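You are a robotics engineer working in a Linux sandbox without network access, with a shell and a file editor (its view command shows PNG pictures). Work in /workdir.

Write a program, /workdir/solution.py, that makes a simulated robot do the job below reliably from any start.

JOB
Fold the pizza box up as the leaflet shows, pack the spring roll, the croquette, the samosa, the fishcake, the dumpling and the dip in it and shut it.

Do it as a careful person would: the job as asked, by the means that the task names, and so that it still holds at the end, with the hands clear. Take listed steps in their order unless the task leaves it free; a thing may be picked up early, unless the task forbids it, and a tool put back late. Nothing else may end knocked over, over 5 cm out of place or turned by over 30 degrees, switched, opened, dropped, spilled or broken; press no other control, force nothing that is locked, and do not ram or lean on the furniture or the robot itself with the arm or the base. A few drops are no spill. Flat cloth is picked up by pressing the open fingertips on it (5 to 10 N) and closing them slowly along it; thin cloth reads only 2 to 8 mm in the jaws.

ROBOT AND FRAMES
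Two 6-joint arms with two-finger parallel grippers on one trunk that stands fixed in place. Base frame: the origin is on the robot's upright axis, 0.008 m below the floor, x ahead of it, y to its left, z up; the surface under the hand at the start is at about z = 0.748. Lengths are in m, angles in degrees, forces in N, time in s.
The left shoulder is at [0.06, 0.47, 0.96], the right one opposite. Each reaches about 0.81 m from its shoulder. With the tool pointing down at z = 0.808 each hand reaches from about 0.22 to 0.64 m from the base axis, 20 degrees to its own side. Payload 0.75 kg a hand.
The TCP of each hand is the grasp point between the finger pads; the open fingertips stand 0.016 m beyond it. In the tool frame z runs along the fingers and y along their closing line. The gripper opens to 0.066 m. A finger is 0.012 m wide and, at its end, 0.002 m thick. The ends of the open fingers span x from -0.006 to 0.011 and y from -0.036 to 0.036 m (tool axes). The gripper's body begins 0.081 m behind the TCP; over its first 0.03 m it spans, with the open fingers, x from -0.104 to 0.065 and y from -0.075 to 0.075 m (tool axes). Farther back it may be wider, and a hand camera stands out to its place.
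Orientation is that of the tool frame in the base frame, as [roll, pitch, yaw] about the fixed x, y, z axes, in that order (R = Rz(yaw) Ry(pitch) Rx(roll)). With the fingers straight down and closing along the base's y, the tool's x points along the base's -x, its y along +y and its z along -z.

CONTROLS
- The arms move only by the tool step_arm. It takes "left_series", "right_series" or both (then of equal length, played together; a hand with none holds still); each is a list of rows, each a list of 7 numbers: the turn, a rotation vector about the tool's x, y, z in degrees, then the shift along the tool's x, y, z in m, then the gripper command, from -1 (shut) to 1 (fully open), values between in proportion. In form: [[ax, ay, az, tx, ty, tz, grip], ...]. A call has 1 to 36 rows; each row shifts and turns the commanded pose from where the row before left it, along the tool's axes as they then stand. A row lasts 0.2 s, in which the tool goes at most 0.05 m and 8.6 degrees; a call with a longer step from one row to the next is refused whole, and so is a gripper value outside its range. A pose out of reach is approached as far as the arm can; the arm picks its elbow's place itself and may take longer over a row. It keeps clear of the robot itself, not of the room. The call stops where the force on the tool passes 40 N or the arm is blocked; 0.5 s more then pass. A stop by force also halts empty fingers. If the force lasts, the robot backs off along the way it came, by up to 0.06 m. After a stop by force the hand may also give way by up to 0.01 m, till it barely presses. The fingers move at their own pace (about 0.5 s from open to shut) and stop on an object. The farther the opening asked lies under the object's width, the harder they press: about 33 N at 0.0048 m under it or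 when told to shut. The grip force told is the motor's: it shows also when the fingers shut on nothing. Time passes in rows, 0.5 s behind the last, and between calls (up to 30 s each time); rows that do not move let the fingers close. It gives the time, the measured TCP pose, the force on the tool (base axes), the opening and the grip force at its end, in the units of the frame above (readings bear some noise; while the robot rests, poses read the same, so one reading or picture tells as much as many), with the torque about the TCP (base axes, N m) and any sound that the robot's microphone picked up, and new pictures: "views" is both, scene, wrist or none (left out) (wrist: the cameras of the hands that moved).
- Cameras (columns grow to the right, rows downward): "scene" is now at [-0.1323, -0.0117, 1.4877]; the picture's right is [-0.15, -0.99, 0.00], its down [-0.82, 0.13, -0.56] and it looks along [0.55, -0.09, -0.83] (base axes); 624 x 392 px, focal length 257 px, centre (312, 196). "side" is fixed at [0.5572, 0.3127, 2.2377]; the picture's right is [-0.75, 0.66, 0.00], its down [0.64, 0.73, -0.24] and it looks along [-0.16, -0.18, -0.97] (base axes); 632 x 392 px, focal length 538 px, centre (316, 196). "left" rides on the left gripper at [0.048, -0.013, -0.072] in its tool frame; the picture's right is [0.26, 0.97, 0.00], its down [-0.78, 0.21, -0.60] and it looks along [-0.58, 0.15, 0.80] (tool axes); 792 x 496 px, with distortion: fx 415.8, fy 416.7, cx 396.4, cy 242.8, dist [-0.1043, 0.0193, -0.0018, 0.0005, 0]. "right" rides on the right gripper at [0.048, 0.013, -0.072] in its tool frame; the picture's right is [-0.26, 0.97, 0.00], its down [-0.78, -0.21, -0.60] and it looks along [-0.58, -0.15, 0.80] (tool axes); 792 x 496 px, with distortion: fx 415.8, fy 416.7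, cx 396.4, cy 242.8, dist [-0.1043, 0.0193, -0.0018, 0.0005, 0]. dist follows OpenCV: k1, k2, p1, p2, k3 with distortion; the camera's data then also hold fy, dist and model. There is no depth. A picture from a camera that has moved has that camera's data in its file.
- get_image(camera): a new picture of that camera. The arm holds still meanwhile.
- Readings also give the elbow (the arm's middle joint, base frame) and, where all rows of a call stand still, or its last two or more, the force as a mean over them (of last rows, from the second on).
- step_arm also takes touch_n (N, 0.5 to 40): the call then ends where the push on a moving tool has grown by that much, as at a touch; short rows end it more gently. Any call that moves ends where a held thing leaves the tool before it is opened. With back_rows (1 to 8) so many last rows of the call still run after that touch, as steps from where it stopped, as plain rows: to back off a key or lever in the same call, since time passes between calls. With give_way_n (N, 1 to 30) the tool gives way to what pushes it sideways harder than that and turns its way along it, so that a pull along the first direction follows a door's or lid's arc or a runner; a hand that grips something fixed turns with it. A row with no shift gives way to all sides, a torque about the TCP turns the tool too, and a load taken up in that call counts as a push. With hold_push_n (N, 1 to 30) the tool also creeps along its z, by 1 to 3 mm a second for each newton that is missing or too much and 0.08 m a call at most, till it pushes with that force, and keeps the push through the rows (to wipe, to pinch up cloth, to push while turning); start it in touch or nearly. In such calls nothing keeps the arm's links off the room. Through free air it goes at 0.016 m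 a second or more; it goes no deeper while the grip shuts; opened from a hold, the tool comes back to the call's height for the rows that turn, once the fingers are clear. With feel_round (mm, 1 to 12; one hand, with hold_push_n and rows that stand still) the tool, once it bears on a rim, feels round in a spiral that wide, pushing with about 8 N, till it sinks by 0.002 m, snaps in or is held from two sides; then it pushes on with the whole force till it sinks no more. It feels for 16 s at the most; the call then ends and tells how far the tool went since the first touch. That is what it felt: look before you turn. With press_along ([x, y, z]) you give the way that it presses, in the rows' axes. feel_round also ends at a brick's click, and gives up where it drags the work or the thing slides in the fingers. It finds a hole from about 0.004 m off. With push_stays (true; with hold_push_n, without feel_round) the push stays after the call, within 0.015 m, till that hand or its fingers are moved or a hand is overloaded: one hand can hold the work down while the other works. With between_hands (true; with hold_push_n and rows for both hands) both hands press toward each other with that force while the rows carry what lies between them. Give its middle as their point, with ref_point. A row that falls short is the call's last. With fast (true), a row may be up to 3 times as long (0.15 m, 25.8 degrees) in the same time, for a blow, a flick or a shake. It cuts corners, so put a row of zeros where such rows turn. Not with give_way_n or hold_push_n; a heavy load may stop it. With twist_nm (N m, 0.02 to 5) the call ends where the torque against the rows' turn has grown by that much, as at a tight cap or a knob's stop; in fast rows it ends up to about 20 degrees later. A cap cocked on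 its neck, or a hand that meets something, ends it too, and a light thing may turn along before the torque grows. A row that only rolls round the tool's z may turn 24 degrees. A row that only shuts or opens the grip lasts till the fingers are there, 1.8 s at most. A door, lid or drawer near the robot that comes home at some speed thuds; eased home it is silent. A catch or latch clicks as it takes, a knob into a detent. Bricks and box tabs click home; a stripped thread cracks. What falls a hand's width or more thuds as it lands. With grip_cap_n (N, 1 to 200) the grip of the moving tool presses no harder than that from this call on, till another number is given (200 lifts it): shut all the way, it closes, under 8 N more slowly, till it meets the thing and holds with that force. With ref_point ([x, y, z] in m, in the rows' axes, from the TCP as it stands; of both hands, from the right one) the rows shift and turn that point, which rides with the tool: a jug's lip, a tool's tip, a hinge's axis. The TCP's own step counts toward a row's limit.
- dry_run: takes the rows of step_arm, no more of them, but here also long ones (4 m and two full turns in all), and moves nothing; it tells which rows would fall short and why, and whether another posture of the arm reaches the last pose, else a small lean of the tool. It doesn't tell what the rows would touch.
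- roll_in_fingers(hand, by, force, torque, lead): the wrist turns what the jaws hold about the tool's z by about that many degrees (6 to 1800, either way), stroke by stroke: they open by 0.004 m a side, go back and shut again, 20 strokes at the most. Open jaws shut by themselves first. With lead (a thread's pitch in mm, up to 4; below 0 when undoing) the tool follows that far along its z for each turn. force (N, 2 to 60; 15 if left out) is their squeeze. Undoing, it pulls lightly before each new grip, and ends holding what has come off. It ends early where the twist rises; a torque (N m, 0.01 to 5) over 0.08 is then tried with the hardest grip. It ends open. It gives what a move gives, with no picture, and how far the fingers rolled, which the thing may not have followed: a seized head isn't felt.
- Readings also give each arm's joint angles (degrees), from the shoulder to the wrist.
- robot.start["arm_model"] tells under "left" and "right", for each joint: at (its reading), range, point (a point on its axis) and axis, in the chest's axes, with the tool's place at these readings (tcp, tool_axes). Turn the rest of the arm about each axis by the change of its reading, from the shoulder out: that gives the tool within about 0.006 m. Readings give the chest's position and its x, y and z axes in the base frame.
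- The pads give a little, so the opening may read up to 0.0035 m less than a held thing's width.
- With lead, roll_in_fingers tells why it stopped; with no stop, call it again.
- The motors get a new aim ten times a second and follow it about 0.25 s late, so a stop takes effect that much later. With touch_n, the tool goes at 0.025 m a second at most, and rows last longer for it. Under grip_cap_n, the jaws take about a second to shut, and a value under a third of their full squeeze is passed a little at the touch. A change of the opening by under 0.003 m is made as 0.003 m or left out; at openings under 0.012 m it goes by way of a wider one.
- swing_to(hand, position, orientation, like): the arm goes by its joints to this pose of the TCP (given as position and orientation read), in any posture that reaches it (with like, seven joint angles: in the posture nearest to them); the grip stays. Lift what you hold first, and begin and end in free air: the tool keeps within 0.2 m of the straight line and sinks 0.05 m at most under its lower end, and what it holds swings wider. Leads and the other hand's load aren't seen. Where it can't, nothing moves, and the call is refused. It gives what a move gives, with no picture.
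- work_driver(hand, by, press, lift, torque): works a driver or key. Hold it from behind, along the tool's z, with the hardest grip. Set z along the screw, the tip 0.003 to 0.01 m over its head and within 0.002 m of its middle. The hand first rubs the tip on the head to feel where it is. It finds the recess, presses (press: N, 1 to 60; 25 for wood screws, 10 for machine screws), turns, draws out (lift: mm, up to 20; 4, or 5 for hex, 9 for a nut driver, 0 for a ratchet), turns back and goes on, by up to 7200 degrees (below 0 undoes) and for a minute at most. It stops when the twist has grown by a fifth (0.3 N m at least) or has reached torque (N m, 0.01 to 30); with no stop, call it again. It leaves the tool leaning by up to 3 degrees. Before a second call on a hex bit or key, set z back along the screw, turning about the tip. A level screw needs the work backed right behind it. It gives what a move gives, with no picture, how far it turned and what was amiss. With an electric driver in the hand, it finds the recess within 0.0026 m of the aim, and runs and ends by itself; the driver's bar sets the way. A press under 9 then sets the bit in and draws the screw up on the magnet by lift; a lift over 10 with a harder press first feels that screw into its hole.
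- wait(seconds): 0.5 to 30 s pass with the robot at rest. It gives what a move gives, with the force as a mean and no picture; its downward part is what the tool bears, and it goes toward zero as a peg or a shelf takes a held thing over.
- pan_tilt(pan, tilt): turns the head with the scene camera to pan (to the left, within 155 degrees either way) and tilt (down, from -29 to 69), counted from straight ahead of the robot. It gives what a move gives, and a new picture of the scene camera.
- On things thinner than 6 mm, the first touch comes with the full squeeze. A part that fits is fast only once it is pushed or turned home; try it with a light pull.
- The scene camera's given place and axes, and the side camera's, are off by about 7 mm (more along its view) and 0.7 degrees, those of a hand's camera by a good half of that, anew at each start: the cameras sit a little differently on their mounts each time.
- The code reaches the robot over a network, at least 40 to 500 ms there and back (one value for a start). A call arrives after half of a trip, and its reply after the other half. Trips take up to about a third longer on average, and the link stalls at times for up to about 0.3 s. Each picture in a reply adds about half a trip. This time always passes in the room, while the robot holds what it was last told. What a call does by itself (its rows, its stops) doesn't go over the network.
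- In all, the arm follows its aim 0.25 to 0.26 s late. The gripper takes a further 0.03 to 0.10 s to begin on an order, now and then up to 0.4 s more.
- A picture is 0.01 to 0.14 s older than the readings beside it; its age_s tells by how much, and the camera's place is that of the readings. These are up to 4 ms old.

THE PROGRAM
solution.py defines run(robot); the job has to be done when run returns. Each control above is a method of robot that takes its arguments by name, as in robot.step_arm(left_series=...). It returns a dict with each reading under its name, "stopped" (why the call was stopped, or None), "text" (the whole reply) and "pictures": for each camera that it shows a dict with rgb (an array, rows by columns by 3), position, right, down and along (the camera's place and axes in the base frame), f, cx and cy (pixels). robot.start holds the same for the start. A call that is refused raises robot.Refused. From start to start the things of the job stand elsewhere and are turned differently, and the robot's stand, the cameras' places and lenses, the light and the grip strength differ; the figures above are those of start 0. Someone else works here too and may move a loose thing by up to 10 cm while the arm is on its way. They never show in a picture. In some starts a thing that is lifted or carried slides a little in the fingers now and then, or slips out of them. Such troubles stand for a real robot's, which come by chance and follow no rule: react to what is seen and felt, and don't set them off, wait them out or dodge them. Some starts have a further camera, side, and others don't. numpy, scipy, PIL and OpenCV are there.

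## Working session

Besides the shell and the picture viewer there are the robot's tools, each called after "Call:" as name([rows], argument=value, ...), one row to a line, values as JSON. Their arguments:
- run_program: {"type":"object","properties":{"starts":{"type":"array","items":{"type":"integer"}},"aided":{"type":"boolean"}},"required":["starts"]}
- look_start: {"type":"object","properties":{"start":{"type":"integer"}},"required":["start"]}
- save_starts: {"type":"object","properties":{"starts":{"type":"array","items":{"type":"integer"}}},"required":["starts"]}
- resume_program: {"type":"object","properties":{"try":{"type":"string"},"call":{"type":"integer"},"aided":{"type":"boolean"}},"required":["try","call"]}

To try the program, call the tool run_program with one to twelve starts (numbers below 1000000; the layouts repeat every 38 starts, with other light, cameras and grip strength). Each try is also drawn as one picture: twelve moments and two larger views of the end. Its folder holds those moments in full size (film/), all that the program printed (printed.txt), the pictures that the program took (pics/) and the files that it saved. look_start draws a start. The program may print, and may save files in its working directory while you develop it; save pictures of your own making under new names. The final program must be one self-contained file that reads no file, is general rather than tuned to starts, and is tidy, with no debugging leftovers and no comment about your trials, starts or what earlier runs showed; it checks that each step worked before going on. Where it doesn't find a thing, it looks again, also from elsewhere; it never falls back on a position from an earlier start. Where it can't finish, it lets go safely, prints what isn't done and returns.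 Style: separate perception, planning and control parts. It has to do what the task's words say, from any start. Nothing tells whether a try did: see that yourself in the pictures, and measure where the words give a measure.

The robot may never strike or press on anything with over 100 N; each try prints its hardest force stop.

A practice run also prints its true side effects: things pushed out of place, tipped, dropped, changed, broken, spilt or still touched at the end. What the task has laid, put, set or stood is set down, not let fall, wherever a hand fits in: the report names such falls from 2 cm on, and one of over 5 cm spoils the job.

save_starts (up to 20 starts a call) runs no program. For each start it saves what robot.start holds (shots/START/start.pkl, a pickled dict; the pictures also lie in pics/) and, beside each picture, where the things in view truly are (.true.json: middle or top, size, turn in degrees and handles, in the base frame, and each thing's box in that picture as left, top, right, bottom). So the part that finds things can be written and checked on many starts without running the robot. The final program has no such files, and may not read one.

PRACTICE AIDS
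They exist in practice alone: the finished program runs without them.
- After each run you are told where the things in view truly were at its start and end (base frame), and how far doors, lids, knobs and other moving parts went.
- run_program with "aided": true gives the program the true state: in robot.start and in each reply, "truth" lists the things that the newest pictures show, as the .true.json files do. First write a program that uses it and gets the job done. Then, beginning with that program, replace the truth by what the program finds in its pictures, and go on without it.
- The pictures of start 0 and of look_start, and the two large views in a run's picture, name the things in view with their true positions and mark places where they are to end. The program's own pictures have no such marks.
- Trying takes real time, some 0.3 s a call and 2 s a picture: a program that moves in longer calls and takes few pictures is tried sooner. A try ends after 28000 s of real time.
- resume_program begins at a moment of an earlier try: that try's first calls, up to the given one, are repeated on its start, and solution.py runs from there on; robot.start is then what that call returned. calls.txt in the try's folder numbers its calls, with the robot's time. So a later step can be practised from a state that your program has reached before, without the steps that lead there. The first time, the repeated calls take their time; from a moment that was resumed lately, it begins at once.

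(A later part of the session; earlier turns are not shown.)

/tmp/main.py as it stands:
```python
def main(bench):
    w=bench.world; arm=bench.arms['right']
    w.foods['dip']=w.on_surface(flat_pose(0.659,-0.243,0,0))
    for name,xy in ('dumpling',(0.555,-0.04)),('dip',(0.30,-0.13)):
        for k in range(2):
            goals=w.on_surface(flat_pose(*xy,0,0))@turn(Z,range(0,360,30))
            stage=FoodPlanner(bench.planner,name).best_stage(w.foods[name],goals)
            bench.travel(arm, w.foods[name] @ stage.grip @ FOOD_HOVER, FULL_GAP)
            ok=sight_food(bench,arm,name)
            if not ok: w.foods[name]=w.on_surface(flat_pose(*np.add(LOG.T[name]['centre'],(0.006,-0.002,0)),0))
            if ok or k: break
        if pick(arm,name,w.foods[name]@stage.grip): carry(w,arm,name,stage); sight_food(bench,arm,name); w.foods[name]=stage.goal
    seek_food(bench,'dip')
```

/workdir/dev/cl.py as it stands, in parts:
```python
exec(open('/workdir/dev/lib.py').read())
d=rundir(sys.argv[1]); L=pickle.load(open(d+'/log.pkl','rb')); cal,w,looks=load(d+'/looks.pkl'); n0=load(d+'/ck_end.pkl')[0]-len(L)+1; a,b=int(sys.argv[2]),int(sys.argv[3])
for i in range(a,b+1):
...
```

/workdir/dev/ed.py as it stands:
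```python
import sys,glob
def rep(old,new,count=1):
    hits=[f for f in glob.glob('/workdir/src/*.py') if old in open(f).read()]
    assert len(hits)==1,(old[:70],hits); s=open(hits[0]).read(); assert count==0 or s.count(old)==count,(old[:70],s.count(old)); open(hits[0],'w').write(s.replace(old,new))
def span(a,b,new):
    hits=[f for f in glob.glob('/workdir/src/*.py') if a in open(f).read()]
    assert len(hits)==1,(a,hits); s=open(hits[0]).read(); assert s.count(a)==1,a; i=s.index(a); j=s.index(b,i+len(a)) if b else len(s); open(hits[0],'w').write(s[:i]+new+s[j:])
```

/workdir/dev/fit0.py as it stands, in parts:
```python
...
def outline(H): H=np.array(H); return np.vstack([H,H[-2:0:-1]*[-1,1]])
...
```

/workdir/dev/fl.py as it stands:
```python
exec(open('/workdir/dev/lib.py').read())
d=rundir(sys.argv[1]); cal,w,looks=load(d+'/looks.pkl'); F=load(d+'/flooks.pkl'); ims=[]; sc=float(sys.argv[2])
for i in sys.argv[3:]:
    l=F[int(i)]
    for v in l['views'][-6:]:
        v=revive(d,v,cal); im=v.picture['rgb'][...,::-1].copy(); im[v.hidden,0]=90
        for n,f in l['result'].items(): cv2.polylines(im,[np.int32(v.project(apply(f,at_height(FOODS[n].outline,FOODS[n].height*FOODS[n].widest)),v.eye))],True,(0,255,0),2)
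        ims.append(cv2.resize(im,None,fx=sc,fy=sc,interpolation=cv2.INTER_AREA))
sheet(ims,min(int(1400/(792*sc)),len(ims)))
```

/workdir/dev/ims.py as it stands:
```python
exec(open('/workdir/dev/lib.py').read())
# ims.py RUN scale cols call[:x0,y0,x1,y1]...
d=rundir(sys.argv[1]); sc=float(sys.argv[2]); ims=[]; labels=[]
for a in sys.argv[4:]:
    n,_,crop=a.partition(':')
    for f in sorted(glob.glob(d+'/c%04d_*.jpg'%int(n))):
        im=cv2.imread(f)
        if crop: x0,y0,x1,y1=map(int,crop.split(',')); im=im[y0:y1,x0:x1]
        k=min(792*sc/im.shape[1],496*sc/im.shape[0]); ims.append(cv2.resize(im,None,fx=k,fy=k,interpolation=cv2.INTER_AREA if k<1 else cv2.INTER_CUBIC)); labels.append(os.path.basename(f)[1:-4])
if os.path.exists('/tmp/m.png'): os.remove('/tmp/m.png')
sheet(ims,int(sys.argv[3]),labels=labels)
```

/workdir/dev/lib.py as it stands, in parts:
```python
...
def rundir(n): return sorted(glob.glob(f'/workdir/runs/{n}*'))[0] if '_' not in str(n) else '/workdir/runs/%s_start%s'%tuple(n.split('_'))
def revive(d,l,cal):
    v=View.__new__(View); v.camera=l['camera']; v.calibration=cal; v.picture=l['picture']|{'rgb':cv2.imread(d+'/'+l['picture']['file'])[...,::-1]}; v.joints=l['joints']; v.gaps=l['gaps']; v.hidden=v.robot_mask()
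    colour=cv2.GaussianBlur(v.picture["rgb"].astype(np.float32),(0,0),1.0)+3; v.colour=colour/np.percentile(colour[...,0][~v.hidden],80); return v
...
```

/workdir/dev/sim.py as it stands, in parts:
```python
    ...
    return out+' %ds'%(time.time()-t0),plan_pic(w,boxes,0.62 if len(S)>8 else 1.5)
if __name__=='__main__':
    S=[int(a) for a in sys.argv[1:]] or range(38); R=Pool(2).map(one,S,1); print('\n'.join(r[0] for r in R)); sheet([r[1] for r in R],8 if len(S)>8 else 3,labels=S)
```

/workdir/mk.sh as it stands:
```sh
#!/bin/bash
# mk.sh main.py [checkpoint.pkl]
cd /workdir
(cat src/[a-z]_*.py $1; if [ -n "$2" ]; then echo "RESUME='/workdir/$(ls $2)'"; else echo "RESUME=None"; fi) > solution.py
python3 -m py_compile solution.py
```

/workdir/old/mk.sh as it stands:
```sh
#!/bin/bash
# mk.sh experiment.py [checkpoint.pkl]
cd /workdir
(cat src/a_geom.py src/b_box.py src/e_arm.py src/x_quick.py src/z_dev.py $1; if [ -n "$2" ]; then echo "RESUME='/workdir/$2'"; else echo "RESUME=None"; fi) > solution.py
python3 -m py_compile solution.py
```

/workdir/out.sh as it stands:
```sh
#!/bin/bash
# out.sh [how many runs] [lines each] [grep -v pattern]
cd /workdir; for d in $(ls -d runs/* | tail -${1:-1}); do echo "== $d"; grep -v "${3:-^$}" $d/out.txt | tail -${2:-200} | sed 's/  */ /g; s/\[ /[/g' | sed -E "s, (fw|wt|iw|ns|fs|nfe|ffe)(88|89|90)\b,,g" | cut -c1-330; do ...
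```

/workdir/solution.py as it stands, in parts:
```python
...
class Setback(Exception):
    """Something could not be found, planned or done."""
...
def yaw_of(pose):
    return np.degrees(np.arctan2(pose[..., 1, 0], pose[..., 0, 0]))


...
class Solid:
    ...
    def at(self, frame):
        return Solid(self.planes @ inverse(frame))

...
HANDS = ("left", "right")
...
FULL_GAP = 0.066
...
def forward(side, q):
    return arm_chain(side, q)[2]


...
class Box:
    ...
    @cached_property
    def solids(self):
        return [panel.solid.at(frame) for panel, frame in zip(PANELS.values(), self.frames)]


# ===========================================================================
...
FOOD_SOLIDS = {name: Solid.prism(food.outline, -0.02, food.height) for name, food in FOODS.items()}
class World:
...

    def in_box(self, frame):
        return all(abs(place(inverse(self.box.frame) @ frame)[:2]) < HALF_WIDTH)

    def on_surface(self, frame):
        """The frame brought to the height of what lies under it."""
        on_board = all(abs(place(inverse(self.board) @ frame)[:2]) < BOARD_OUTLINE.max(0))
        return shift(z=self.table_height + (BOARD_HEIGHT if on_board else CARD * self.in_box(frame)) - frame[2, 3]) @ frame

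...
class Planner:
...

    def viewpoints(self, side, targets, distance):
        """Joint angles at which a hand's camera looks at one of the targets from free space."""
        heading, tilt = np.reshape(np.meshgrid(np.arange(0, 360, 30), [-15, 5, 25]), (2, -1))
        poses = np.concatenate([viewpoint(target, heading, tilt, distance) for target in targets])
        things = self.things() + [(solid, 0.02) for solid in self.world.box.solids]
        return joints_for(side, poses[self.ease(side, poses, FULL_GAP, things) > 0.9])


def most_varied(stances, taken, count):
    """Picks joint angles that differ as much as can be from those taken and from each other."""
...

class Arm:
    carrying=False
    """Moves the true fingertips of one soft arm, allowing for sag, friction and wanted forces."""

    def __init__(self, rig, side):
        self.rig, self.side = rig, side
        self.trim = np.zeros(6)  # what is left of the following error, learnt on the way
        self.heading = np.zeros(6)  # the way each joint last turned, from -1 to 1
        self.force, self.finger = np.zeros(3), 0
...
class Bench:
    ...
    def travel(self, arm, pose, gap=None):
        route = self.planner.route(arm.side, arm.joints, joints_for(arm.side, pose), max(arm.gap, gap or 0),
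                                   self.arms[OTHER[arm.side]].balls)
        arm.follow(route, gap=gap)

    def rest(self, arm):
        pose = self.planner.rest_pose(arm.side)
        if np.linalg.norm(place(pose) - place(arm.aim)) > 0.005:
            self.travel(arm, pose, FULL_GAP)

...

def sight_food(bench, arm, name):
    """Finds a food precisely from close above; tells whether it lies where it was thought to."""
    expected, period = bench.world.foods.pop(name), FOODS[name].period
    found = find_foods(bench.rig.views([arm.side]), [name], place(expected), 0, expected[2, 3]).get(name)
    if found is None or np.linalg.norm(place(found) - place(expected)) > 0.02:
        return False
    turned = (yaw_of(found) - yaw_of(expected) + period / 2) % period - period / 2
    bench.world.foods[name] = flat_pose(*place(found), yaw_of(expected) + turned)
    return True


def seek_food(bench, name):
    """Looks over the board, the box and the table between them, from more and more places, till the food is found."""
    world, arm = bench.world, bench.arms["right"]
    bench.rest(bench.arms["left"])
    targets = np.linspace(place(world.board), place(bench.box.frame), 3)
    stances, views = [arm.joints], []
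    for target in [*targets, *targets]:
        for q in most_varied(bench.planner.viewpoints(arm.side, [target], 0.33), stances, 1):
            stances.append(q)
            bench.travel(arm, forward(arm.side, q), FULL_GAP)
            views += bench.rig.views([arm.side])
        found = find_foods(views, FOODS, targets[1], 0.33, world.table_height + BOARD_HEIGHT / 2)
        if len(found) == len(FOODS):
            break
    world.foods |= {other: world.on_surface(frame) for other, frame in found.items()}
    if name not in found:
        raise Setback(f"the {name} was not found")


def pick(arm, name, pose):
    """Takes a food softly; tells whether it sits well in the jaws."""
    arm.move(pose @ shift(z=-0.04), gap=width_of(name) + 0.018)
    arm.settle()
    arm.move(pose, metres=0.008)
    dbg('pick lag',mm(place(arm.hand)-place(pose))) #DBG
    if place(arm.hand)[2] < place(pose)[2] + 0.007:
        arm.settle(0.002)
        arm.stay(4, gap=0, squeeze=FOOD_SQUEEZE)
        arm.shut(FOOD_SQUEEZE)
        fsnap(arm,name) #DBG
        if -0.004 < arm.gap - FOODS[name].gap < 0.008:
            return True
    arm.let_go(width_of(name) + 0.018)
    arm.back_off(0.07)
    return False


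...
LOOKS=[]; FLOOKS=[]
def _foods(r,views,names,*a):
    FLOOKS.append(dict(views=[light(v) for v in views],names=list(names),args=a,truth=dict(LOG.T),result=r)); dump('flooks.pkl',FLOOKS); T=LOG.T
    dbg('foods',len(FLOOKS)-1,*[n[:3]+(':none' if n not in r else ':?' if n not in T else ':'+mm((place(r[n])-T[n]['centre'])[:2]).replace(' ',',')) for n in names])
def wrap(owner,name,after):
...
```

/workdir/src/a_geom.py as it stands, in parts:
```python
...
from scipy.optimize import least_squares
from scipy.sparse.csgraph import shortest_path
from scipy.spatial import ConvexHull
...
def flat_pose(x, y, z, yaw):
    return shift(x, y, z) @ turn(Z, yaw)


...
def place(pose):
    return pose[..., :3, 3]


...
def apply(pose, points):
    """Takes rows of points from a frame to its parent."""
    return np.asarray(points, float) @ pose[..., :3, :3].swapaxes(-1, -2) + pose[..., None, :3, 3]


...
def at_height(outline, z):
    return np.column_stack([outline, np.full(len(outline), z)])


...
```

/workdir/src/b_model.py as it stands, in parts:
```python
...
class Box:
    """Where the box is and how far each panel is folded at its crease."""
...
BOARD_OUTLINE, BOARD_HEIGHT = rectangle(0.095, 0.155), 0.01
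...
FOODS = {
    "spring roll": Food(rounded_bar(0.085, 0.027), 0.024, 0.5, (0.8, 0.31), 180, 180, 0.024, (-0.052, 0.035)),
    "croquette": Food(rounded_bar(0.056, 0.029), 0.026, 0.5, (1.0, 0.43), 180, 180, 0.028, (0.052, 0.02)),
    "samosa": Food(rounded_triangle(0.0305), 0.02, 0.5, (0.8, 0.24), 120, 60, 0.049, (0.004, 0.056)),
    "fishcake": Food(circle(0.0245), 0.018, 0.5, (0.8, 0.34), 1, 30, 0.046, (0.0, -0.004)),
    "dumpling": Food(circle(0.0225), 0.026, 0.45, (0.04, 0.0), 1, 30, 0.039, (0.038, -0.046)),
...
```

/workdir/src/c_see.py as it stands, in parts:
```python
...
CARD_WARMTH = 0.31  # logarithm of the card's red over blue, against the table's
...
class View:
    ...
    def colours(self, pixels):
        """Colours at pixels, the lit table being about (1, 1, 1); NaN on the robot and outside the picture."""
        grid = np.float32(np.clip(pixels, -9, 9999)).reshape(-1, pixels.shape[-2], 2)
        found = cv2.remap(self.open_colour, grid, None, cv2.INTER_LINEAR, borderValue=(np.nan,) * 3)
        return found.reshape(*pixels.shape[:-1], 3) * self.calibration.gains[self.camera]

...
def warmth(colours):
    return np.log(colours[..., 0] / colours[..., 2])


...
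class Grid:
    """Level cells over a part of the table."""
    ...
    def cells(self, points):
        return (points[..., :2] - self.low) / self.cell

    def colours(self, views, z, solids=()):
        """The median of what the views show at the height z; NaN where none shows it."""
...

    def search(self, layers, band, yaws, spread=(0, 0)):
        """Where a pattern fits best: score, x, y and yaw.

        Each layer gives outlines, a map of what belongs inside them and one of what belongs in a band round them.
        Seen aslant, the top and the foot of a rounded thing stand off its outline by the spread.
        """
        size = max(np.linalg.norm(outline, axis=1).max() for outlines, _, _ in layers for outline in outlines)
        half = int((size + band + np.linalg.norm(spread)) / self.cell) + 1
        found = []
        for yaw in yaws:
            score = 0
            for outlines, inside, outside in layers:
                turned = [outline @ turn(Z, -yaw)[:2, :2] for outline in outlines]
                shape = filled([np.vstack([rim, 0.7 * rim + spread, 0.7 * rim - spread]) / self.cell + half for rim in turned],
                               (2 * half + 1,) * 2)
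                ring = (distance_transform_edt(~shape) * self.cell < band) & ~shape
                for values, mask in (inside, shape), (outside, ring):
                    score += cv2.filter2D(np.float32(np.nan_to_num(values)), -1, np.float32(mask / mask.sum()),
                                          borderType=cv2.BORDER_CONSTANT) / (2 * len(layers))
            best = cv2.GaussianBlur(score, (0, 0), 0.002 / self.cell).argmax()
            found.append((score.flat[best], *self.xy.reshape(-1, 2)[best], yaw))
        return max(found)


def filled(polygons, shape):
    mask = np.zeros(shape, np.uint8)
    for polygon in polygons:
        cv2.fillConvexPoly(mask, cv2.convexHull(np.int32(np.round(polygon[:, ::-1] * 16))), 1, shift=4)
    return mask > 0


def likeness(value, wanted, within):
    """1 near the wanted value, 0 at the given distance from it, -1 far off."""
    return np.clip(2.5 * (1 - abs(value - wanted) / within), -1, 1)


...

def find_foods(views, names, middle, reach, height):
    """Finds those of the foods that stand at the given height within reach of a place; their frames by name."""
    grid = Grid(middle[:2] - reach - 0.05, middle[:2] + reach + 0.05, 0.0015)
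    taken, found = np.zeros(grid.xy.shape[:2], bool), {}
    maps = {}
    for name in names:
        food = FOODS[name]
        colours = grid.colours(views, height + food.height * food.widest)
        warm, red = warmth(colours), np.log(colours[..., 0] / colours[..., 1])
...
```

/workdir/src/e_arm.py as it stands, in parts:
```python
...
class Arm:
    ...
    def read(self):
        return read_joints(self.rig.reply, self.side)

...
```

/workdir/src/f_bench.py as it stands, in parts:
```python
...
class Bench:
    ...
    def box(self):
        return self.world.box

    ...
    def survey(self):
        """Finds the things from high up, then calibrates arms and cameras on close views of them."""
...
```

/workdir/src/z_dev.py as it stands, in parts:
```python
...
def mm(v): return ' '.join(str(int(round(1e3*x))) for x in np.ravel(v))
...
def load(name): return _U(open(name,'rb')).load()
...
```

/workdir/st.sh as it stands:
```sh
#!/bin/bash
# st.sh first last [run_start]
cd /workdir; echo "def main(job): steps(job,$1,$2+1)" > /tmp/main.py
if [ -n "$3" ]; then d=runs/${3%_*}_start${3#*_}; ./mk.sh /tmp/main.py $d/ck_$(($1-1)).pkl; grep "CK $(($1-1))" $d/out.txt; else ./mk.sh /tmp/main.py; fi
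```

Call:
resume_program(try="075_start23", call=788, aided=true)

```text
start 23: the program ran to its end; ended at 1498 s after 72 calls; force stops 0; side effects: none; picture: runs/076_start23/film.png
truly, at the start (base frame, m): pizza box middle [0.434, 0.171, 0.741], turned -9.0 degrees; spring roll middle [0.429, -0.179, 0.762], turned -102.0 degrees; pizza box inside top [0.435, 0.173, 0.743], turned -9.0 degrees; croquette middle [0.484, -0.236, 0.763], turned -111.0 degrees; samosa middle [0.521, -0.157, 0.76], turned -96.0 degrees; fishcake middle [0.559, -0.262, 0.759], turned -106.0 degrees; dumpling middle [0.597, -0.184, 0.763], turned -114.0 degrees; dip middle [0.653, -0.242, 0.765], turned -91.0 degrees; pizza box left front ear middle [0.288, 0.061, 0.741], turned to -0.0 degrees (shut 90.0, open 0.0); pizza box front wall middle [0.413, 0.04, 0.741], turned to -0.0 degrees (shut 90.0, open 0.0); pizza box wall top middle [0.409, 0.012, 0.741], turned to -0.0 degrees (shut 90.0, open 0.0); pizza box left side middle [0.309, 0.191, 0.741], turned to 0.0 degrees (shut 90.0, open 0.0); pizza box inner wall middle [0.404, -0.016, 0.741], turned to 0.0 degrees (shut 90.0, open 0.0); pizza box right front ear middle [0.538, 0.02, 0.741], turned to -0.0 degrees (shut 90.0, open 0.0); pizza box right side middle [0.56, 0.151, 0.741], turned to 0.0 degrees (shut 90.0, open 0.0); pizza box left back ear middle [0.33, 0.321, 0.741], turned to 0.0 degrees (shut 90.0, open 0.0)
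truly, at the end (base frame, m): pizza box middle [0.389, 0.052, 0.741], turned -7.0 degrees; spring roll middle [0.34, 0.093, 0.755], turned -93.0 degrees; pizza box inside top [0.389, 0.054, 0.743], turned -7.0 degrees; croquette middle [0.443, 0.072, 0.756], turned -100.0 degrees; samosa middle [0.409, 0.103, 0.753], turned -97.0 degrees; fishcake middle [0.389, 0.051, 0.752], turned -112.0 degrees; dumpling middle [0.552, -0.037, 0.753], turned -113.0 degrees; dip middle [0.3, -0.127, 0.755], turned -87.0 degrees; pizza box wall top middle [0.377, -0.05, 0.792], turned to 90.5 degrees (shut 90.0, open 0.0); pizza box front wall middle [0.376, -0.054, 0.767], turned to 89.4 degrees (shut 90.0, open 0.0); pizza box inner wall middle [0.377, -0.046, 0.767], turned to 88.7 degrees (shut 90.0, open 0.0); pizza box right side middle [0.49, 0.04, 0.767], turned to 89.3 degrees (shut 90.0, open 0.0); pizza box lid flap middle [0.424, 0.348, 0.912], turned to 86.0 degrees (shut 90.0, open 0.0); chopping board middle [0.542, -0.211, 0.745], turned -106.0 degrees; pizza box left lid wing middle [0.32, 0.282, 0.85], turned to 93.1 degrees (shut 90.0, open 0.0); pizza box right back ear middle [0.474, 0.145, 0.767], turned to 93.0 degrees (shut 90.0, open 0.0)
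truly, parts that move: pizza box left front ear turns from 90 (shut) to 0 (open) degrees: -0 at the start, -0 to 89.6 on the way, 89.6 at the end; pizza box front wall turns from 90 (shut) to 0 (open) degrees: -0 at the start, -0 to 89.4 on the way, 89.4 at the end; pizza box wall top turns from 90 (shut) to 0 (open) degrees: -0 at the start, -0 to 90.5 on the way, 90.5 at the end; pizza box left side turns from 90 (shut) to 0 (open) degrees: 0 at the start, 0 to 91 on the way, 89.5 at the end; pizza box inner wall turns from 90 (shut) to 0 (open) degrees: 0 at the start, 0 to 88.7 on the way, 88.7 at the end; pizza box right front ear turns from 90 (shut) to 0 (open) degrees: -0 at the start, -0 to 89.6 on the way, 89.6 at the end; pizza box right side turns from 90 (shut) to 0 (open) degrees: 0 at the start, 0 to 89.3 on the way, 89.3 at the end; pizza box left back ear turns from 90 (shut) to 0 (open) degrees: 0 at the start, 0 to 92.8 on the way, 92.8 at the end
```

```bash
cd /workdir; ./out.sh 1 120; n=$(grep -c foods runs/076*/out.txt); rm /tmp/m.png; sed -i "s/l\['views'\]\[-3:\]/l['views'][-6:]/" dev/fl.py; python3 dev/fl.py 076_23 0.44 1 2 $((n-7)) $((n-1))
```

```text
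== runs/076_start23
[791] foods 0 dum:5,-2
[797] pick lag -3 3 -2
[802] dumpling 596 -184 763 y-113 t0 in hand 1 -7 -7 g37.6 f3.3
[808] place lag 1 -1 -1 g37.6
[813] foods 1 dum:none
[817] foods 2 dip:none
[820] foods 3 dip:4,-2
[826] pick lag 1 2 -1
[831] dip 602 -182 765 y-84 t0 in hand 1 3 -12 g38.8 f2.3
[835] place lag 2 1 0 g38.0
[840] foods 4 dip:none
[843] foods 5 spr:none cro:10,-19 sam:none fis:none dum:none dip:none
[846] foods 6 spr:none cro:10,-26 sam:none fis:none dum:none dip:none
[849] foods 7 spr:5,-5 cro:4,-13 sam:1,4 fis:6,-5 dum:none dip:none
[852] foods 8 spr:5,-5 cro:-51,-29 sam:1,4 fis:61,10 dum:none dip:none
[856] foods 9 spr:5,-4 cro:9,-8 sam:1,4 fis:6,-4 dum:none dip:none
[860] foods 10 spr:5,-4 cro:7,-7 sam:1,4 fis:4,-2 dum:none dip:none
[860] EXC [('seek_food', 2153)] Setback('the dip was not found')
[860] CK end t=1498 real=138
```

View /tmp/m.png

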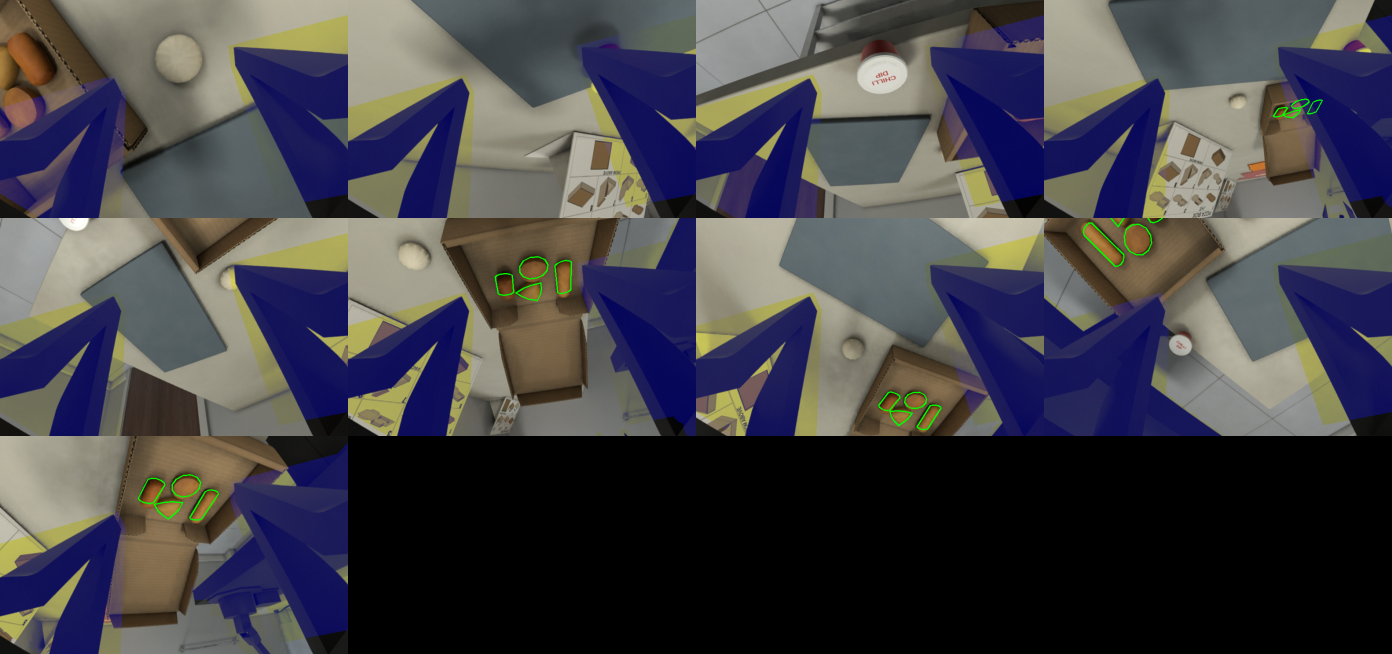

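```bash
cd /workdir; cat > /tmp/e.py <<'EOF'
exec(open('/workdir/dev/ed.py').read())
span("def find_foods(","# ====",'''def roundness(colours, radius):
    """How well the edges at the radius (in cells) round each cell follow a circle, from -1 to 1."""
    def twice_turned(vectors, faint):
        return vectors ** 2 / (abs(vectors) ** 2 + faint ** 2)

    down, across = np.gradient(cv2.GaussianBlur(np.log(colours[..., 1]), (0, 0), 0.8))
    edges = twice_turned(np.nan_to_num(down + 1j * across), 0.012)
    steps = np.arange(-int(radius) - 2, int(radius) + 3)
    spokes = steps[:, None] + 1j * steps
    ring = np.maximum(2 - abs(abs(spokes) - radius), 0)
    return fftconvolve(edges, twice_turned(spokes.conj(), 0.1) * ring / ring.sum(), "same").real


def food_cues(colours, food, cell):
    """Maps of what speaks for the food's inside, for its surroundings and, as white hardly stands out, for its rim."""
    warm, red = warmth(colours), np.log(colours[..., 0] / colours[..., 1])
    if food.tint[0] > CARD_WARMTH:
        kind = np.minimum(likeness(warm, 1.2, 0.62), likeness(red / np.maximum(warm, 0.1), 0.37, 0.2))
        hue = likeness(red / np.maximum(warm, 0.1), food.tint[1] / food.tint[0], 0.08)
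        return np.minimum(kind, 0.75 + 0.25 * hue), -kind, 0 * kind
    kind = np.minimum(likeness(warm, 0, 0.28), likeness(colours[..., 0], 1.4, 0.9))
    hue = likeness(2 * red - warm, 2 * food.tint[1] - food.tint[0], 0.1)
    return np.minimum(kind, 0.75 + 0.25 * hue), 0.3 * (kind < 0), roundness(colours, food.outline.max() / cell) - 0.6


def find_foods(views, names, middle, reach, height, solids=()):
    """Finds those of the foods that stand at the given height within reach of a place; their frames by name."""
    grid = Grid(middle[:2] - reach - 0.05, middle[:2] + reach + 0.05, 0.0015)
    taken, found = np.zeros(grid.xy.shape[:2], bool), {}
    eyes = np.array([place(view.eye) - height * Z for view in views])
    steepness = (1 + (cdist(eyes[:, :2], grid.xy.reshape(-1, 2)) / eyes[:, 2:]) ** 2).reshape(-1, 1, *taken.shape) ** -4

    @cache
    def cues(name):
        food = FOODS[name]
        maps = np.array([food_cues(grid.colours([view], height + food.height * food.widest, solids), food, grid.cell)
                         for view in views])
        return np.nansum(steepness * maps, 0) / (np.sum(steepness * np.isfinite(maps[:, :1]), 0) + 1e-6)

    def search(name):
        food, (inside, outside, rim) = FOODS[name], cues(name)
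        spread = 0.85 * food.height * (1 - food.widest) * np.mean((middle - eyes)[:, :2] / eyes[:, 2:], 0)
        layer = [food.outline], np.where(taken, -1, inside), np.where(taken, 0.3, outside)
        return grid.search([layer], 0.007, range(0, food.period, 12 if reach else 3), spread, rim), name

    while len(found) < len(names):
        (score, x, y, yaw), name = max(search(name) for name in names if name not in found)
        SCORES[name]=score #DBG
        if score < 0.45:
            break
        found[name] = flat_pose(x, y, height, yaw)
        taken |= filled([grid.cells(apply(found[name], at_height(1.1 * FOODS[name].outline, 0)))], taken.shape)
    return found


SCORES={} #DBG
''')
rep("def search(self, layers, band, yaws, spread=(0, 0)):","def search(self, layers, band, yaws, spread=(0, 0), bonus=0):")
rep("            score = 0\n            for outlines","            score = np.zeros(self.xy.shape[:2]) + bonus\n            for outlines")
rep("from scipy.sparse.csgraph","from scipy.signal import fftconvolve\nfrom scipy.sparse.csgraph")
EOF
python3 /tmp/e.py; cat > dev/ftest.py <<'EOF'
exec(open('/workdir/dev/lib.py').read())
from multiprocessing import Pool
def show(tag,vs,names,args,T):
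    SCORES.clear(); t0=time.time(); r=find_foods(vs,names,*args); s=''
    for n in names:
        if n in SCORES: s+=' %s%d'%(n[:2],SCORES[n]*100)+('!' if n not in r else ':'+mm((place(r[n])-T[n]['centre'])[:2]).replace(' ',',') if n in T else '?')
        else: s+=' %s-'%n[:2]
    return tag+s+(' %.0fs'%(time.time()-t0) if len(names)>1 else '')
def one(a):
    run,i=a; d=rundir(run); cal,w,looks=load(d+'/looks.pkl')
    if i<0:
        vs=[revive(d,v,cal) for v in load(d+'/survey.pkl') if v['camera']!='left']; T={t['name']:t for n,k,r in pickle.load(open(d+'/log.pkl','rb'))[:60] for t in r.get('truth',[])}
        return show('\n'+run+' survey',vs,list(FOODS),(place(w.board),0.16,w.table_height+BOARD_HEIGHT),T)
    l=load(d+'/flooks.pkl')[i]; T={}
    for k in load(d+'/flooks.pkl')[:i+1]: T|=k['truth']
    args=l['args'] if len(l['args'])>3 else (*l['args'],Box(*[k['result'] for k in looks if k['result']][{'070_23':2,'071_23':0,'075_23':9}[run]]).solids if looks else w.box.solids)
    return show('\n%s %d'%(run,i) if len(l['names'])>1 else '',[revive(d,v,cal) for v in l['views']],l['names'],args,T)
if __name__=='__main__':
    J=[]
    for run in sys.argv[1:]:
        d=rundir(run)
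        if os.path.exists(d+'/survey.pkl'): J.append((run,-1))
        if os.path.exists(d+'/flooks.pkl'): J+=[(run,i) for i in range(len(load(d+'/flooks.pkl')))]
    print(''.join(Pool(2).map(one,J,1)))
EOF
OMP_NUM_THREADS=1 python3 dev/ftest.py 057_6 057_10 057_15 058_10 058_23 070_23 071_23 075_23 076_23
```

```text
057_6 survey sp75:5,-1 cr80:4,0 sa81:8,-1 fi79:5,0 du69:4,1 di-21! 3s
057_10 survey sp81:0,-2 cr83:-1,-2 sa79:-5,1 fi83:-3,-3 du59:-2,-1 di73:-4,-1 3s
057_15 survey sp75:0,3 cr84:-1,2 sa87:-4,4 fi85:0,3 du37! di71:1,4 3s
058_10 survey sp80:0,-1 cr84:-1,-2 sa84:-3,2 fi84:-1,-3 du54:-1,-1 di81:-2,-1 3s
058_23 survey sp75:4,-2 cr77:5,-2 sa81:-1,-2 fi80:5,-2 du76:4,-3 di76:4,-2 3s sp73:8,3 sp70:5,10 cr86:7,-3 cr84:5,-2 sa85:2,-1 sa85:2,-1
071_23 1 sp- cr- sa- fi79:12,1 du74:15,5 di44! 5s
071_23 2 sp54:8,-6 cr59:8,-5 sa60:2,-1 fi74:12,1 du13! di- 7s sa71:0,3 sa77:1,2 fi83:9,-3 fi67:8,1 du84:7,-3 du68:7,1 di-15!
071_23 10 sp- cr- sa- fi- du- di39! 3s
071_23 11 sp28! cr57:11,4 sa- fi- du- di50:6,-1 6s
071_23 12 sp70:5,-5 cr74:5,-1 sa76:2,1 fi81:5,-1 du64:4,0 di48:6,-1 9s di82:5,-3 di94:5,0 sp79:7,-3 sp76:5,-2 cr89:6,-3 cr90:5,-2 sa85:0,-1 sa55:0,1 fi82:9,-2 fi61:9,0 du86:7,-2 du67:6,2
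075_23 10 sp- cr57:-51,-35 sa- fi- du28! di- 3s
075_23 11 sp- cr58:-53,-33 sa- fi57:62,17 du52:7,-1 di31! 7s
075_23 12 sp81:5,0 cr69:4,0 sa70:-1,-1 fi76:5,-1 du64:5,1 di30! 9s
075_23 13 sp82:5,0 cr69:4,0 sa70:-1,-1 fi76:5,-1 du63:5,1 di31! 11s
075_23 14 sp83:5,0 cr69:4,0 sa72:-1,-1 fi75:5,-1 du63:5,1 di-11! 13s
075_23 15 sp77:5,0 cr66:4,0 sa68:-1,0 fi73:5,-1 du67:5,-1 di-13! 14s du78:7,-1 du70:7,0 di-14! di88:5,-2 di75:6,0
076_23 5 sp- cr46:10,-17 sa- fi- du36! di- 3s
076_23 6 sp- cr45:10,-23 sa- fi34! du- di- 5s
076_23 7 sp73:5,-7 cr60:4,-11 sa52:2,6 fi56:6,-5 du21! di- 8s
076_23 8 sp60:7,-7 cr54:6,-10 sa49:1,4 fi54:6,-5 du23! di- 10s
076_23 9 sp66:5,-1 cr55:7,-5 sa52:1,1 fi66:4,-1 du11! di- 12s
076_23 10 sp64:5,-1 cr56:7,-5 sa51:1,1 fi64:4,-2 du-8! di- 15s
```

```bash
cd /workdir; cat > /tmp/e.py <<'EOF'
exec(open('/workdir/dev/ed.py').read())
rep('''        return np.nansum(steepness * maps, 0) / (np.sum(steepness * np.isfinite(maps[:, :1]), 0) + 1e-6)
''','''        weights = steepness * np.isfinite(maps[:, :1])
        return *np.nansum(weights * maps[:, :2], 0) / (weights.sum(0) + 1e-6), maps[:, 2].max(0)
''')
EOF
python3 /tmp/e.py; OMP_NUM_THREADS=1 python3 dev/ftest.py 057_6 057_10 057_15 058_10 058_23 071_23 075_23 076_23
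```

```text
multiprocessing.pool.RemoteTraceback: 
"""
Traceback (most recent call last):
  File "/workdir/dev/ftest.py", line 13, in one
    return show('\n'+run+' survey',vs,list(FOODS),(place(w.board),0.16,w.table_height+BOARD_HEIGHT),T)
  File "/workdir/dev/ftest.py", line 6, in show
    if n in SCORES: s+=' %s%d'%(n[:2],SCORES[n]*100)+('!' if n not in r else ':'+mm((place(r[n])-T[n]['centre'])[:2]).replace(' ',',') if n in T else '?')
                       ~~~~~~~^~~~~~~~~~~~~~~~~~~~~~
ValueError: cannot convert float NaN to integer
"""

The above exception was the direct cause of the following exception:

Traceback (most recent call last):
  File "/workdir/dev/ftest.py", line 24, in <module>
    print(''.join(Pool(2).map(one,J,1)))
                  ~~~~~~~~~~~^^^^^^^^^
ValueError: cannot convert float NaN to integer
```

```bash
cd /workdir; sed -i 's/, -kind, 0 \* kind/, -kind, np.zeros(kind.shape)/' src/c_see.py; OMP_NUM_THREADS=1 python3 dev/ftest.py 057_6 057_10 057_15 058_10 058_23 071_23 075_23 076_23 2>&1 | tail -30
```

```text
057_6 survey sp75:5,-1 cr80:4,0 sa81:8,-1 fi79:5,0 du85:4,1 di93:4,1 3s
057_10 survey sp81:0,-2 cr83:-1,-2 sa79:-5,1 fi83:-3,-3 du85:-1,-2 di91:-2,-3 3s
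057_15 survey sp75:0,3 cr84:-1,2 sa87:-4,4 fi85:0,3 du81:0,4 di86:0,2 3s
058_10 survey sp80:0,-1 cr84:-1,-2 sa84:-3,2 fi84:-1,-3 du86:1,-1 di91:-1,-1 3s
058_23 survey sp75:4,-2 cr77:5,-2 sa81:-1,-2 fi80:5,-2 du88:4,-3 di92:4,-2 3s sa85:2,-1
071_23 1 sp- cr- sa- fi79:12,1 du74:15,5 di44! 5s
071_23 2 sp54:8,-6 cr59:8,-5 sa60:2,-1 fi74:12,1 du80:15,5 di44! 7s sa71:0,3 sa77:1,2 fi83:9,-3 fi67:8,1 du84:7,-3 du68:7,1 di-15!
071_23 10 sp- cr- sa- fi- du- di39! 3s
071_23 11 sp28! cr57:11,4 sa- fi- du63:232,-200 di91:9,-3 7s
071_23 12 sp70:5,-5 cr74:5,-1 sa76:2,1 fi81:5,-1 du81:4,0 di92:9,-3 9s di82:5,-3 di94:5,0 sp79:7,-3 sp76:5,-2 cr89:6,-3 cr90:5,-2 sa85:0,-1 sa55:0,1 fi82:9,-2 fi61:9,0 du86:7,-2 du67:6,2
075_23 10 sp- cr57:-51,-35 sa- fi- du28! di- 3s
075_23 11 sp28! cr58:-53,-33 sa- fi57:62,17 du65:278,-263 di79:8,-3 7s
075_23 12 sp81:5,0 cr69:4,0 sa70:-1,-1 fi76:5,-1 du75:4,1 di79:8,-3 8s
075_23 13 sp82:5,0 cr69:4,0 sa70:-1,-1 fi76:5,-1 du75:4,1 di79:10,-3 11s
075_23 14 sp83:5,0 cr69:4,0 sa72:-1,-1 fi75:5,-1 du75:4,1 di79:10,-3 12s
075_23 15 sp77:5,0 cr66:4,0 sa68:-1,0 fi73:5,-1 du83:5,-2 di79:10,-3 15s du78:7,-1 du70:7,0 di-14! di88:5,-2 di75:6,0
076_23 5 sp- cr46:10,-17 sa- fi- du36! di- 3s
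076_23 6 sp- cr45:10,-23 sa- fi- du37! di- 5s
076_23 7 sp73:5,-7 cr60:4,-11 sa52:2,6 fi56:6,-5 du57:2,-1 di19! 7s
076_23 8 sp60:7,-7 cr54:6,-10 sa49:1,4 fi54:6,-5 du48:2,-3 di19! 9s
076_23 9 sp66:5,-1 cr55:7,-5 sa52:1,1 fi66:4,-1 du48:2,-3 di57:9,0 12s
076_23 10 sp64:5,-1 cr56:7,-5 sa51:1,1 fi64:4,-2 du48:2,-3 di57:9,0 12s
```

```bash
cd /workdir; cat > /tmp/e.py <<'EOF'
exec(open('/workdir/dev/ed.py').read())
span("def sight_food(","def pick(arm",'''def sight_food(bench, arm, name):
    """Finds a food precisely from close above; tells whether it lies where it was thought to, else forgets its place."""
    world = bench.world
    expected, period = world.foods.pop(name), FOODS[name].period
    found = find_foods(bench.rig.views([arm.side]), [name], place(expected), 0, expected[2, 3], world.solids()).get(name)
    if found is None or np.linalg.norm(place(found) - place(expected)) > 0.02:
        return False
    turned = (yaw_of(found) - yaw_of(expected) + period / 2) % period - period / 2
    world.foods[name] = flat_pose(*place(found), yaw_of(expected) + turned)
    return abs(turned) < 12


def seek_food(bench, name):
    """Looks over the board, the box and the table round them, from more and more places, till the food is found."""
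    world, arm = bench.world, bench.arms["right"]
    bench.rest(bench.arms["left"])
    ends = apply(world.board, [(0, -0.08, 0), (0, 0.08, 0)])
    middle = (place(world.board) + place(bench.box.frame)) / 2
    search = partial(find_foods, middle=middle, reach=0.33, height=world.table_height + BOARD_HEIGHT / 2)
    stances, views = [arm.joints], bench.rig.views(HANDS)
    for targets in [middle], ends, [place(bench.box.frame), middle], [*ends, place(bench.box.frame)]:
        for target in targets:
            for q in most_varied(bench.planner.viewpoints(arm.side, [target], 0.3, (-35, -15, 5)), stances, 1):
                stances.append(q)
                bench.travel(arm, forward(arm.side, q), FULL_GAP)
                views += bench.rig.views([arm.side])
        found = search(views, [name], solids=world.solids())
        if found:
            break
    found = found or search(views, FOODS, solids=bench.box.solids)
    world.foods |= {food: world.on_surface(frame) for food, frame in found.items()}
    if name not in found:
        raise Setback(f"the {name} was not found")


''')
rep('''    def viewpoints(self, side, targets, distance):''','''    def viewpoints(self, side, targets, distance, tilts=(-15, 5, 25)):''')
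rep("np.meshgrid(np.arange(0, 360, 30), [-15, 5, 25])","np.meshgrid(np.arange(0, 360, 30), tilts)")
rep('''    def in_box(self, frame):''','''    def solids(self):
        return self.box.solids + [FOOD_SOLIDS[name].at(frame) for name, frame in self.foods.items()]

    def in_box(self, frame):''')
EOF
python3 /tmp/e.py; ./st.sh 13 14 075_23; sed -i 's/^class Arm:$/class Arm:\n    carrying=False/' solution.py
```

```text
[814] CK 12 t=1371 real=476
```

Call:
resume_program(try="075_start23", call=814, aided=true)

```text
start 23: the program ran to its end; ended at 1381 s after 6 calls; force stops 0; side effects: none; picture: runs/077_start23/film.png
truly, at the start (base frame, m): pizza box middle [0.434, 0.171, 0.741], turned -9.0 degrees; spring roll middle [0.429, -0.179, 0.762], turned -102.0 degrees; pizza box inside top [0.435, 0.173, 0.743], turned -9.0 degrees; croquette middle [0.484, -0.236, 0.763], turned -111.0 degrees; samosa middle [0.521, -0.157, 0.76], turned -96.0 degrees; fishcake middle [0.559, -0.262, 0.759], turned -106.0 degrees; dumpling middle [0.597, -0.184, 0.763], turned -114.0 degrees; dip middle [0.653, -0.242, 0.765], turned -91.0 degrees; pizza box left front ear middle [0.288, 0.061, 0.741], turned to -0.0 degrees (shut 90.0, open 0.0); pizza box front wall middle [0.413, 0.04, 0.741], turned to -0.0 degrees (shut 90.0, open 0.0); pizza box wall top middle [0.409, 0.012, 0.741], turned to -0.0 degrees (shut 90.0, open 0.0); pizza box left side middle [0.309, 0.191, 0.741], turned to 0.0 degrees (shut 90.0, open 0.0); pizza box inner wall middle [0.404, -0.016, 0.741], turned to 0.0 degrees (shut 90.0, open 0.0); pizza box right front ear middle [0.538, 0.02, 0.741], turned to -0.0 degrees (shut 90.0, open 0.0); pizza box right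 side middle [0.56, 0.151, 0.741], turned to 0.0 degrees (shut 90.0, open 0.0); pizza box left back ear middle [0.33, 0.321, 0.741], turned to 0.0 degrees (shut 90.0, open 0.0)
truly, at the end (base frame, m): pizza box middle [0.39, 0.053, 0.741], turned -7.0 degrees; spring roll middle [0.34, 0.093, 0.755], turned -93.0 degrees; pizza box inside top [0.39, 0.054, 0.743], turned -7.0 degrees; croquette middle [0.444, 0.072, 0.756], turned -100.0 degrees; samosa middle [0.409, 0.103, 0.753], turned -96.0 degrees; fishcake middle [0.39, 0.051, 0.752], turned -112.0 degrees; dumpling middle [0.421, 0.003, 0.756], turned -90.0 degrees; dip middle [0.653, -0.242, 0.765], turned -91.0 degrees; pizza box wall top middle [0.378, -0.05, 0.792], turned to 90.5 degrees (shut 90.0, open 0.0); pizza box front wall middle [0.377, -0.054, 0.767], turned to 89.4 degrees (shut 90.0, open 0.0); pizza box inner wall middle [0.378, -0.047, 0.767], turned to 88.7 degrees (shut 90.0, open 0.0); pizza box lid flap middle [0.424, 0.348, 0.912], turned to 86.0 degrees (shut 90.0, open 0.0); chopping board middle [0.542, -0.211, 0.745], turned -106.0 degrees; pizza box left lid wing middle [0.319, 0.282, 0.85], turned to 93.1 degrees (shut 90.0, open 0.0); pizza box right side middle [0.491, 0.041, 0.767], turned to 89.2 degrees (shut 90.0, open 0.0); pizza box lid middle [0.416, 0.28, 0.832], turned to 5.3 degrees (shut 90.0, open 0.0)
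truly, parts that move: pizza box left front ear turns from 90 (shut) to 0 (open) degrees: -0 at the start, -0 to -0 on the way, -0 at the end; pizza box front wall turns from 90 (shut) to 0 (open) degrees: -0 at the start, -0 to 89.4 on the way, 89.4 at the end; pizza box wall top turns from 90 (shut) to 0 (open) degrees: -0 at the start, -0 to 90.5 on the way, 90.5 at the end; pizza box left side turns from 90 (shut) to 0 (open) degrees: 0 at the start, 0 to 89.5 on the way, 89.5 at the end; pizza box inner wall turns from 90 (shut) to 0 (open) degrees: 0 at the start, 0 to 88.7 on the way, 88.7 at the end; pizza box right front ear turns from 90 (shut) to 0 (open) degrees: -0 at the start, -0 to -0 on the way, -0 at the end; pizza box right side turns from 90 (shut) to 0 (open) degrees: 0 at the start, 0 to 89.2 on the way, 89.2 at the end; pizza box left back ear turns from 90 (shut) to 0 (open) degrees: 0 at the start, 0 to 92.8 on the way, 92.8 at the end
```

```bash
cd /workdir; ./out.sh 1 120 "lag .* .* "
```

```text
== runs/077_start23
[820] EXC [('steps', 2420), ('pack', 2245), ('seek_food', 2182)] TypeError("_foods() got an unexpected keyword argument 'middle'")
[820] CK end t=1380 real=8
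```

```bash
cd /workdir; cat > /tmp/e.py <<'EOF'
exec(open('/workdir/dev/ed.py').read())
rep("def _foods(r,views,names,*a):\n","def _foods(r,views,names,middle,reach,height,solids=()):\n    a=(middle,reach,height,solids)\n")
rep("*[n[:3]+(':none'","*[n[:3]+'%d'%(100*SCORES.get(n,0))+(':none'")
EOF
python3 /tmp/e.py; ./st.sh 13 14 075_23; sed -i 's/^class Arm:$/class Arm:\n    carrying=False/' solution.py
```

```text
[814] CK 12 t=1371 real=476
```

Call:
resume_program(try="075_start23", call=814, aided=true)

```text
start 23: the program ran to its end; ended at 1566 s after 123 calls; force stops 0; side effects: none; picture: runs/078_start23/film.png
truly, at the start (base frame, m): pizza box middle [0.434, 0.171, 0.741], turned -9.0 degrees; spring roll middle [0.429, -0.179, 0.762], turned -102.0 degrees; pizza box inside top [0.435, 0.173, 0.743], turned -9.0 degrees; croquette middle [0.484, -0.236, 0.763], turned -111.0 degrees; samosa middle [0.521, -0.157, 0.76], turned -96.0 degrees; fishcake middle [0.559, -0.262, 0.759], turned -106.0 degrees; dumpling middle [0.597, -0.184, 0.763], turned -114.0 degrees; dip middle [0.653, -0.242, 0.765], turned -91.0 degrees; pizza box left front ear middle [0.288, 0.061, 0.741], turned to -0.0 degrees (shut 90.0, open 0.0); pizza box front wall middle [0.413, 0.04, 0.741], turned to -0.0 degrees (shut 90.0, open 0.0); pizza box wall top middle [0.409, 0.012, 0.741], turned to -0.0 degrees (shut 90.0, open 0.0); pizza box left side middle [0.309, 0.191, 0.741], turned to 0.0 degrees (shut 90.0, open 0.0); pizza box inner wall middle [0.404, -0.016, 0.741], turned to 0.0 degrees (shut 90.0, open 0.0); pizza box right front ear middle [0.538, 0.02, 0.741], turned to -0.0 degrees (shut 90.0, open 0.0); pizza box right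 side middle [0.56, 0.151, 0.741], turned to 0.0 degrees (shut 90.0, open 0.0); pizza box left back ear middle [0.33, 0.321, 0.741], turned to 0.0 degrees (shut 90.0, open 0.0)
truly, at the end (base frame, m): pizza box middle [0.392, 0.051, 0.741], turned -7.0 degrees; spring roll middle [0.343, 0.092, 0.755], turned -94.0 degrees; pizza box inside top [0.392, 0.052, 0.743], turned -7.0 degrees; croquette middle [0.446, 0.07, 0.756], turned -100.0 degrees; samosa middle [0.412, 0.101, 0.753], turned -97.0 degrees; fishcake middle [0.392, 0.049, 0.752], turned -112.0 degrees; dumpling middle [0.422, 0.001, 0.756], turned -91.0 degrees; dip middle [0.351, 0.012, 0.758], turned -67.0 degrees; pizza box left back ear middle [0.332, 0.162, 0.767], turned to 89.8 degrees (shut 90.0, open 0.0); pizza box back wall middle [0.405, 0.158, 0.767], turned to 87.3 degrees (shut 90.0, open 0.0)
truly, parts that move: pizza box left front ear turns from 90 (shut) to 0 (open) degrees: -0 at the start, -0 to 89.6 on the way, 89.6 at the end; pizza box front wall turns from 90 (shut) to 0 (open) degrees: -0 at the start, -0 to 90.5 on the way, 89.4 at the end; pizza box wall top turns from 90 (shut) to 0 (open) degrees: -0 at the start, -0 to 90.5 on the way, 90.3 at the end; pizza box left side turns from 90 (shut) to 0 (open) degrees: 0 at the start, 0 to 89.5 on the way, 89.5 at the end; pizza box inner wall turns from 90 (shut) to 0 (open) degrees: 0 at the start, 0 to 88.9 on the way, 88.9 at the end; pizza box right front ear turns from 90 (shut) to 0 (open) degrees: -0 at the start, -0 to -0 on the way, -0 at the end; pizza box right side turns from 90 (shut) to 0 (open) degrees: 0 at the start, 0 to 89.5 on the way, 89.5 at the end; pizza box left back ear turns from 90 (shut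) to 0 (open) degrees: 0 at the start, 0 to 93 on the way, 89.8 at the end
```

```bash
cd /workdir; ./out.sh 1 120 "lag .* .* "
```

```text
== runs/078_start23
[820] foods 0 dip67:10,-19
[820] stage dip right tilt 15 merit 0.38 663 -261 752 -> 353 10 745
[823] foods 1 dip-15:none
[830] foods 2 dip78:7,-12
[830] stage dip right tilt 15 merit 0.39 610 -194 752 -> 353 10 745
[833] foods 3 dip76:5,-3
[843] dip 601 -182 766 y-90 t0 in hand -1 7 -7 g38.8 f5.3
[852] foods 4 dip91:6,0
[856] look 0 box 395 52 y-6.9 err 5 -1 2 0.1 t0
[856] CK 13 t=1439 real=49
[862] look 1 box 396 51 y-6.6 err 6 -2 2 0.4 t0
[862] ready l[0,0] r[0,0]
[871] snap 389 52 741 y-7 t0 bw51 l8 nbe93 fbe93 fwg91 F4,-1,-3 g0.0
[875] snap 390 52 741 y-7 t0 bw72 l10 nbe93 fbe93 fwg91 F-1,1,-2 g0.0
[878] snap 390 53 744 y-7 t1 bw78 l7 nbe93 fbe93 fwg91 F-2,2,0 g15.6
[881] snap 391 52 741 y-7 t0 bw89 l8 nbe93 fbe93 fwg91 F1,0,1 g32.7
[884] snap 391 51 741 y-7 t0 bw90 l11 nbe93 fbe93 fwg91 F0,0,1 g49.4
[887] snap 391 51 741 y-7 t0 bw89 l11 nbe93 fbe93 fwg91 F-3,0,3 g66.1
[890] snap 391 51 741 y-7 t0 bw91 l25 nbe93 fbe93 fwg91 F0,4,-3 g65.7
[893] snap 391 50 741 y-7 t0 bw91 l63 lf86 nbe93 fbe93 F0,4,-1 g66.1
[894] pusher lag 5
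[901] look 2 box 397 49 y-7.5 err 5 -2 2 -0.5 t0 l=64/65
[908] snap 392 51 741 y-7 t0 bw91 l65 lf86 nbe93 fbe93 F0,-2,1 g61.9
[911] snap 392 51 741 y-7 t0 bw91 l73 lf86 nbe93 fbe93 F1,1,2 g61.9
[914] snap 391 51 741 y-7 t0 bw89 l77 lf101 nbe93 fbe93 F3,2,0 g36.5
[917] snap 392 51 741 y-7 t0 bw89 l83 lf110 nbe93 fbe93 F0,0,3 g28.9
[920] snap 392 51 741 y-7 t0 bw90 l81 lf95 nbe93 fbe93 F-3,-4,1 g59.7
[923] snap 392 51 741 y-7 t0 bw91 l88 lf92 nbe93 fbe93 F1,1,2 g59.7
[928] snap 392 51 741 y-7 t0 bw90 l92 lf88 nbe92 fbe92 F1,0,7 g60.0
[937] look 3 box 398 48 y-7.4 err 6 -3 2 -0.4 t0 bw=89/87 l=87
[937] CK 14 t=1565 real=200
[937] CK end t=1565 real=200
```

```bash
cd /workdir; ls runs/078_start23/film | tail -5; python3 - <<'EOF'
import cv2,glob,os
im=cv2.imread('/workdir/runs/078_start23/film.png'); print(im.shape)
EOF
python3 dev/ims.py 078_23 0.55 3 899 916 927 935 936 937:200,90,400,230; cp /tmp/m.png /tmp/m1.png; python3 - <<'EOF'
import cv2,numpy as np,os
a=cv2.imread('/tmp/m1.png'); im=cv2.imread('/workdir/runs/078_start23/film.png'); b=im[-int(im.shape[1]*0.32):]; b=cv2.resize(b,None,fx=a.shape[1]/b.shape[1],fy=a.shape[1]/b.shape[1],interpolation=cv2.INTER_AREA); os.remove('/tmp/m.png'); cv2.imwrite('/tmp/m.png',np.vstack([a,b[:,:a.shape[1]]]))
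EOF
```

```text
07_1502s.png
08_1508s.png
09_1512s.png
10_1549s.png
11_1566s.png
(1000, 1280, 3)
```

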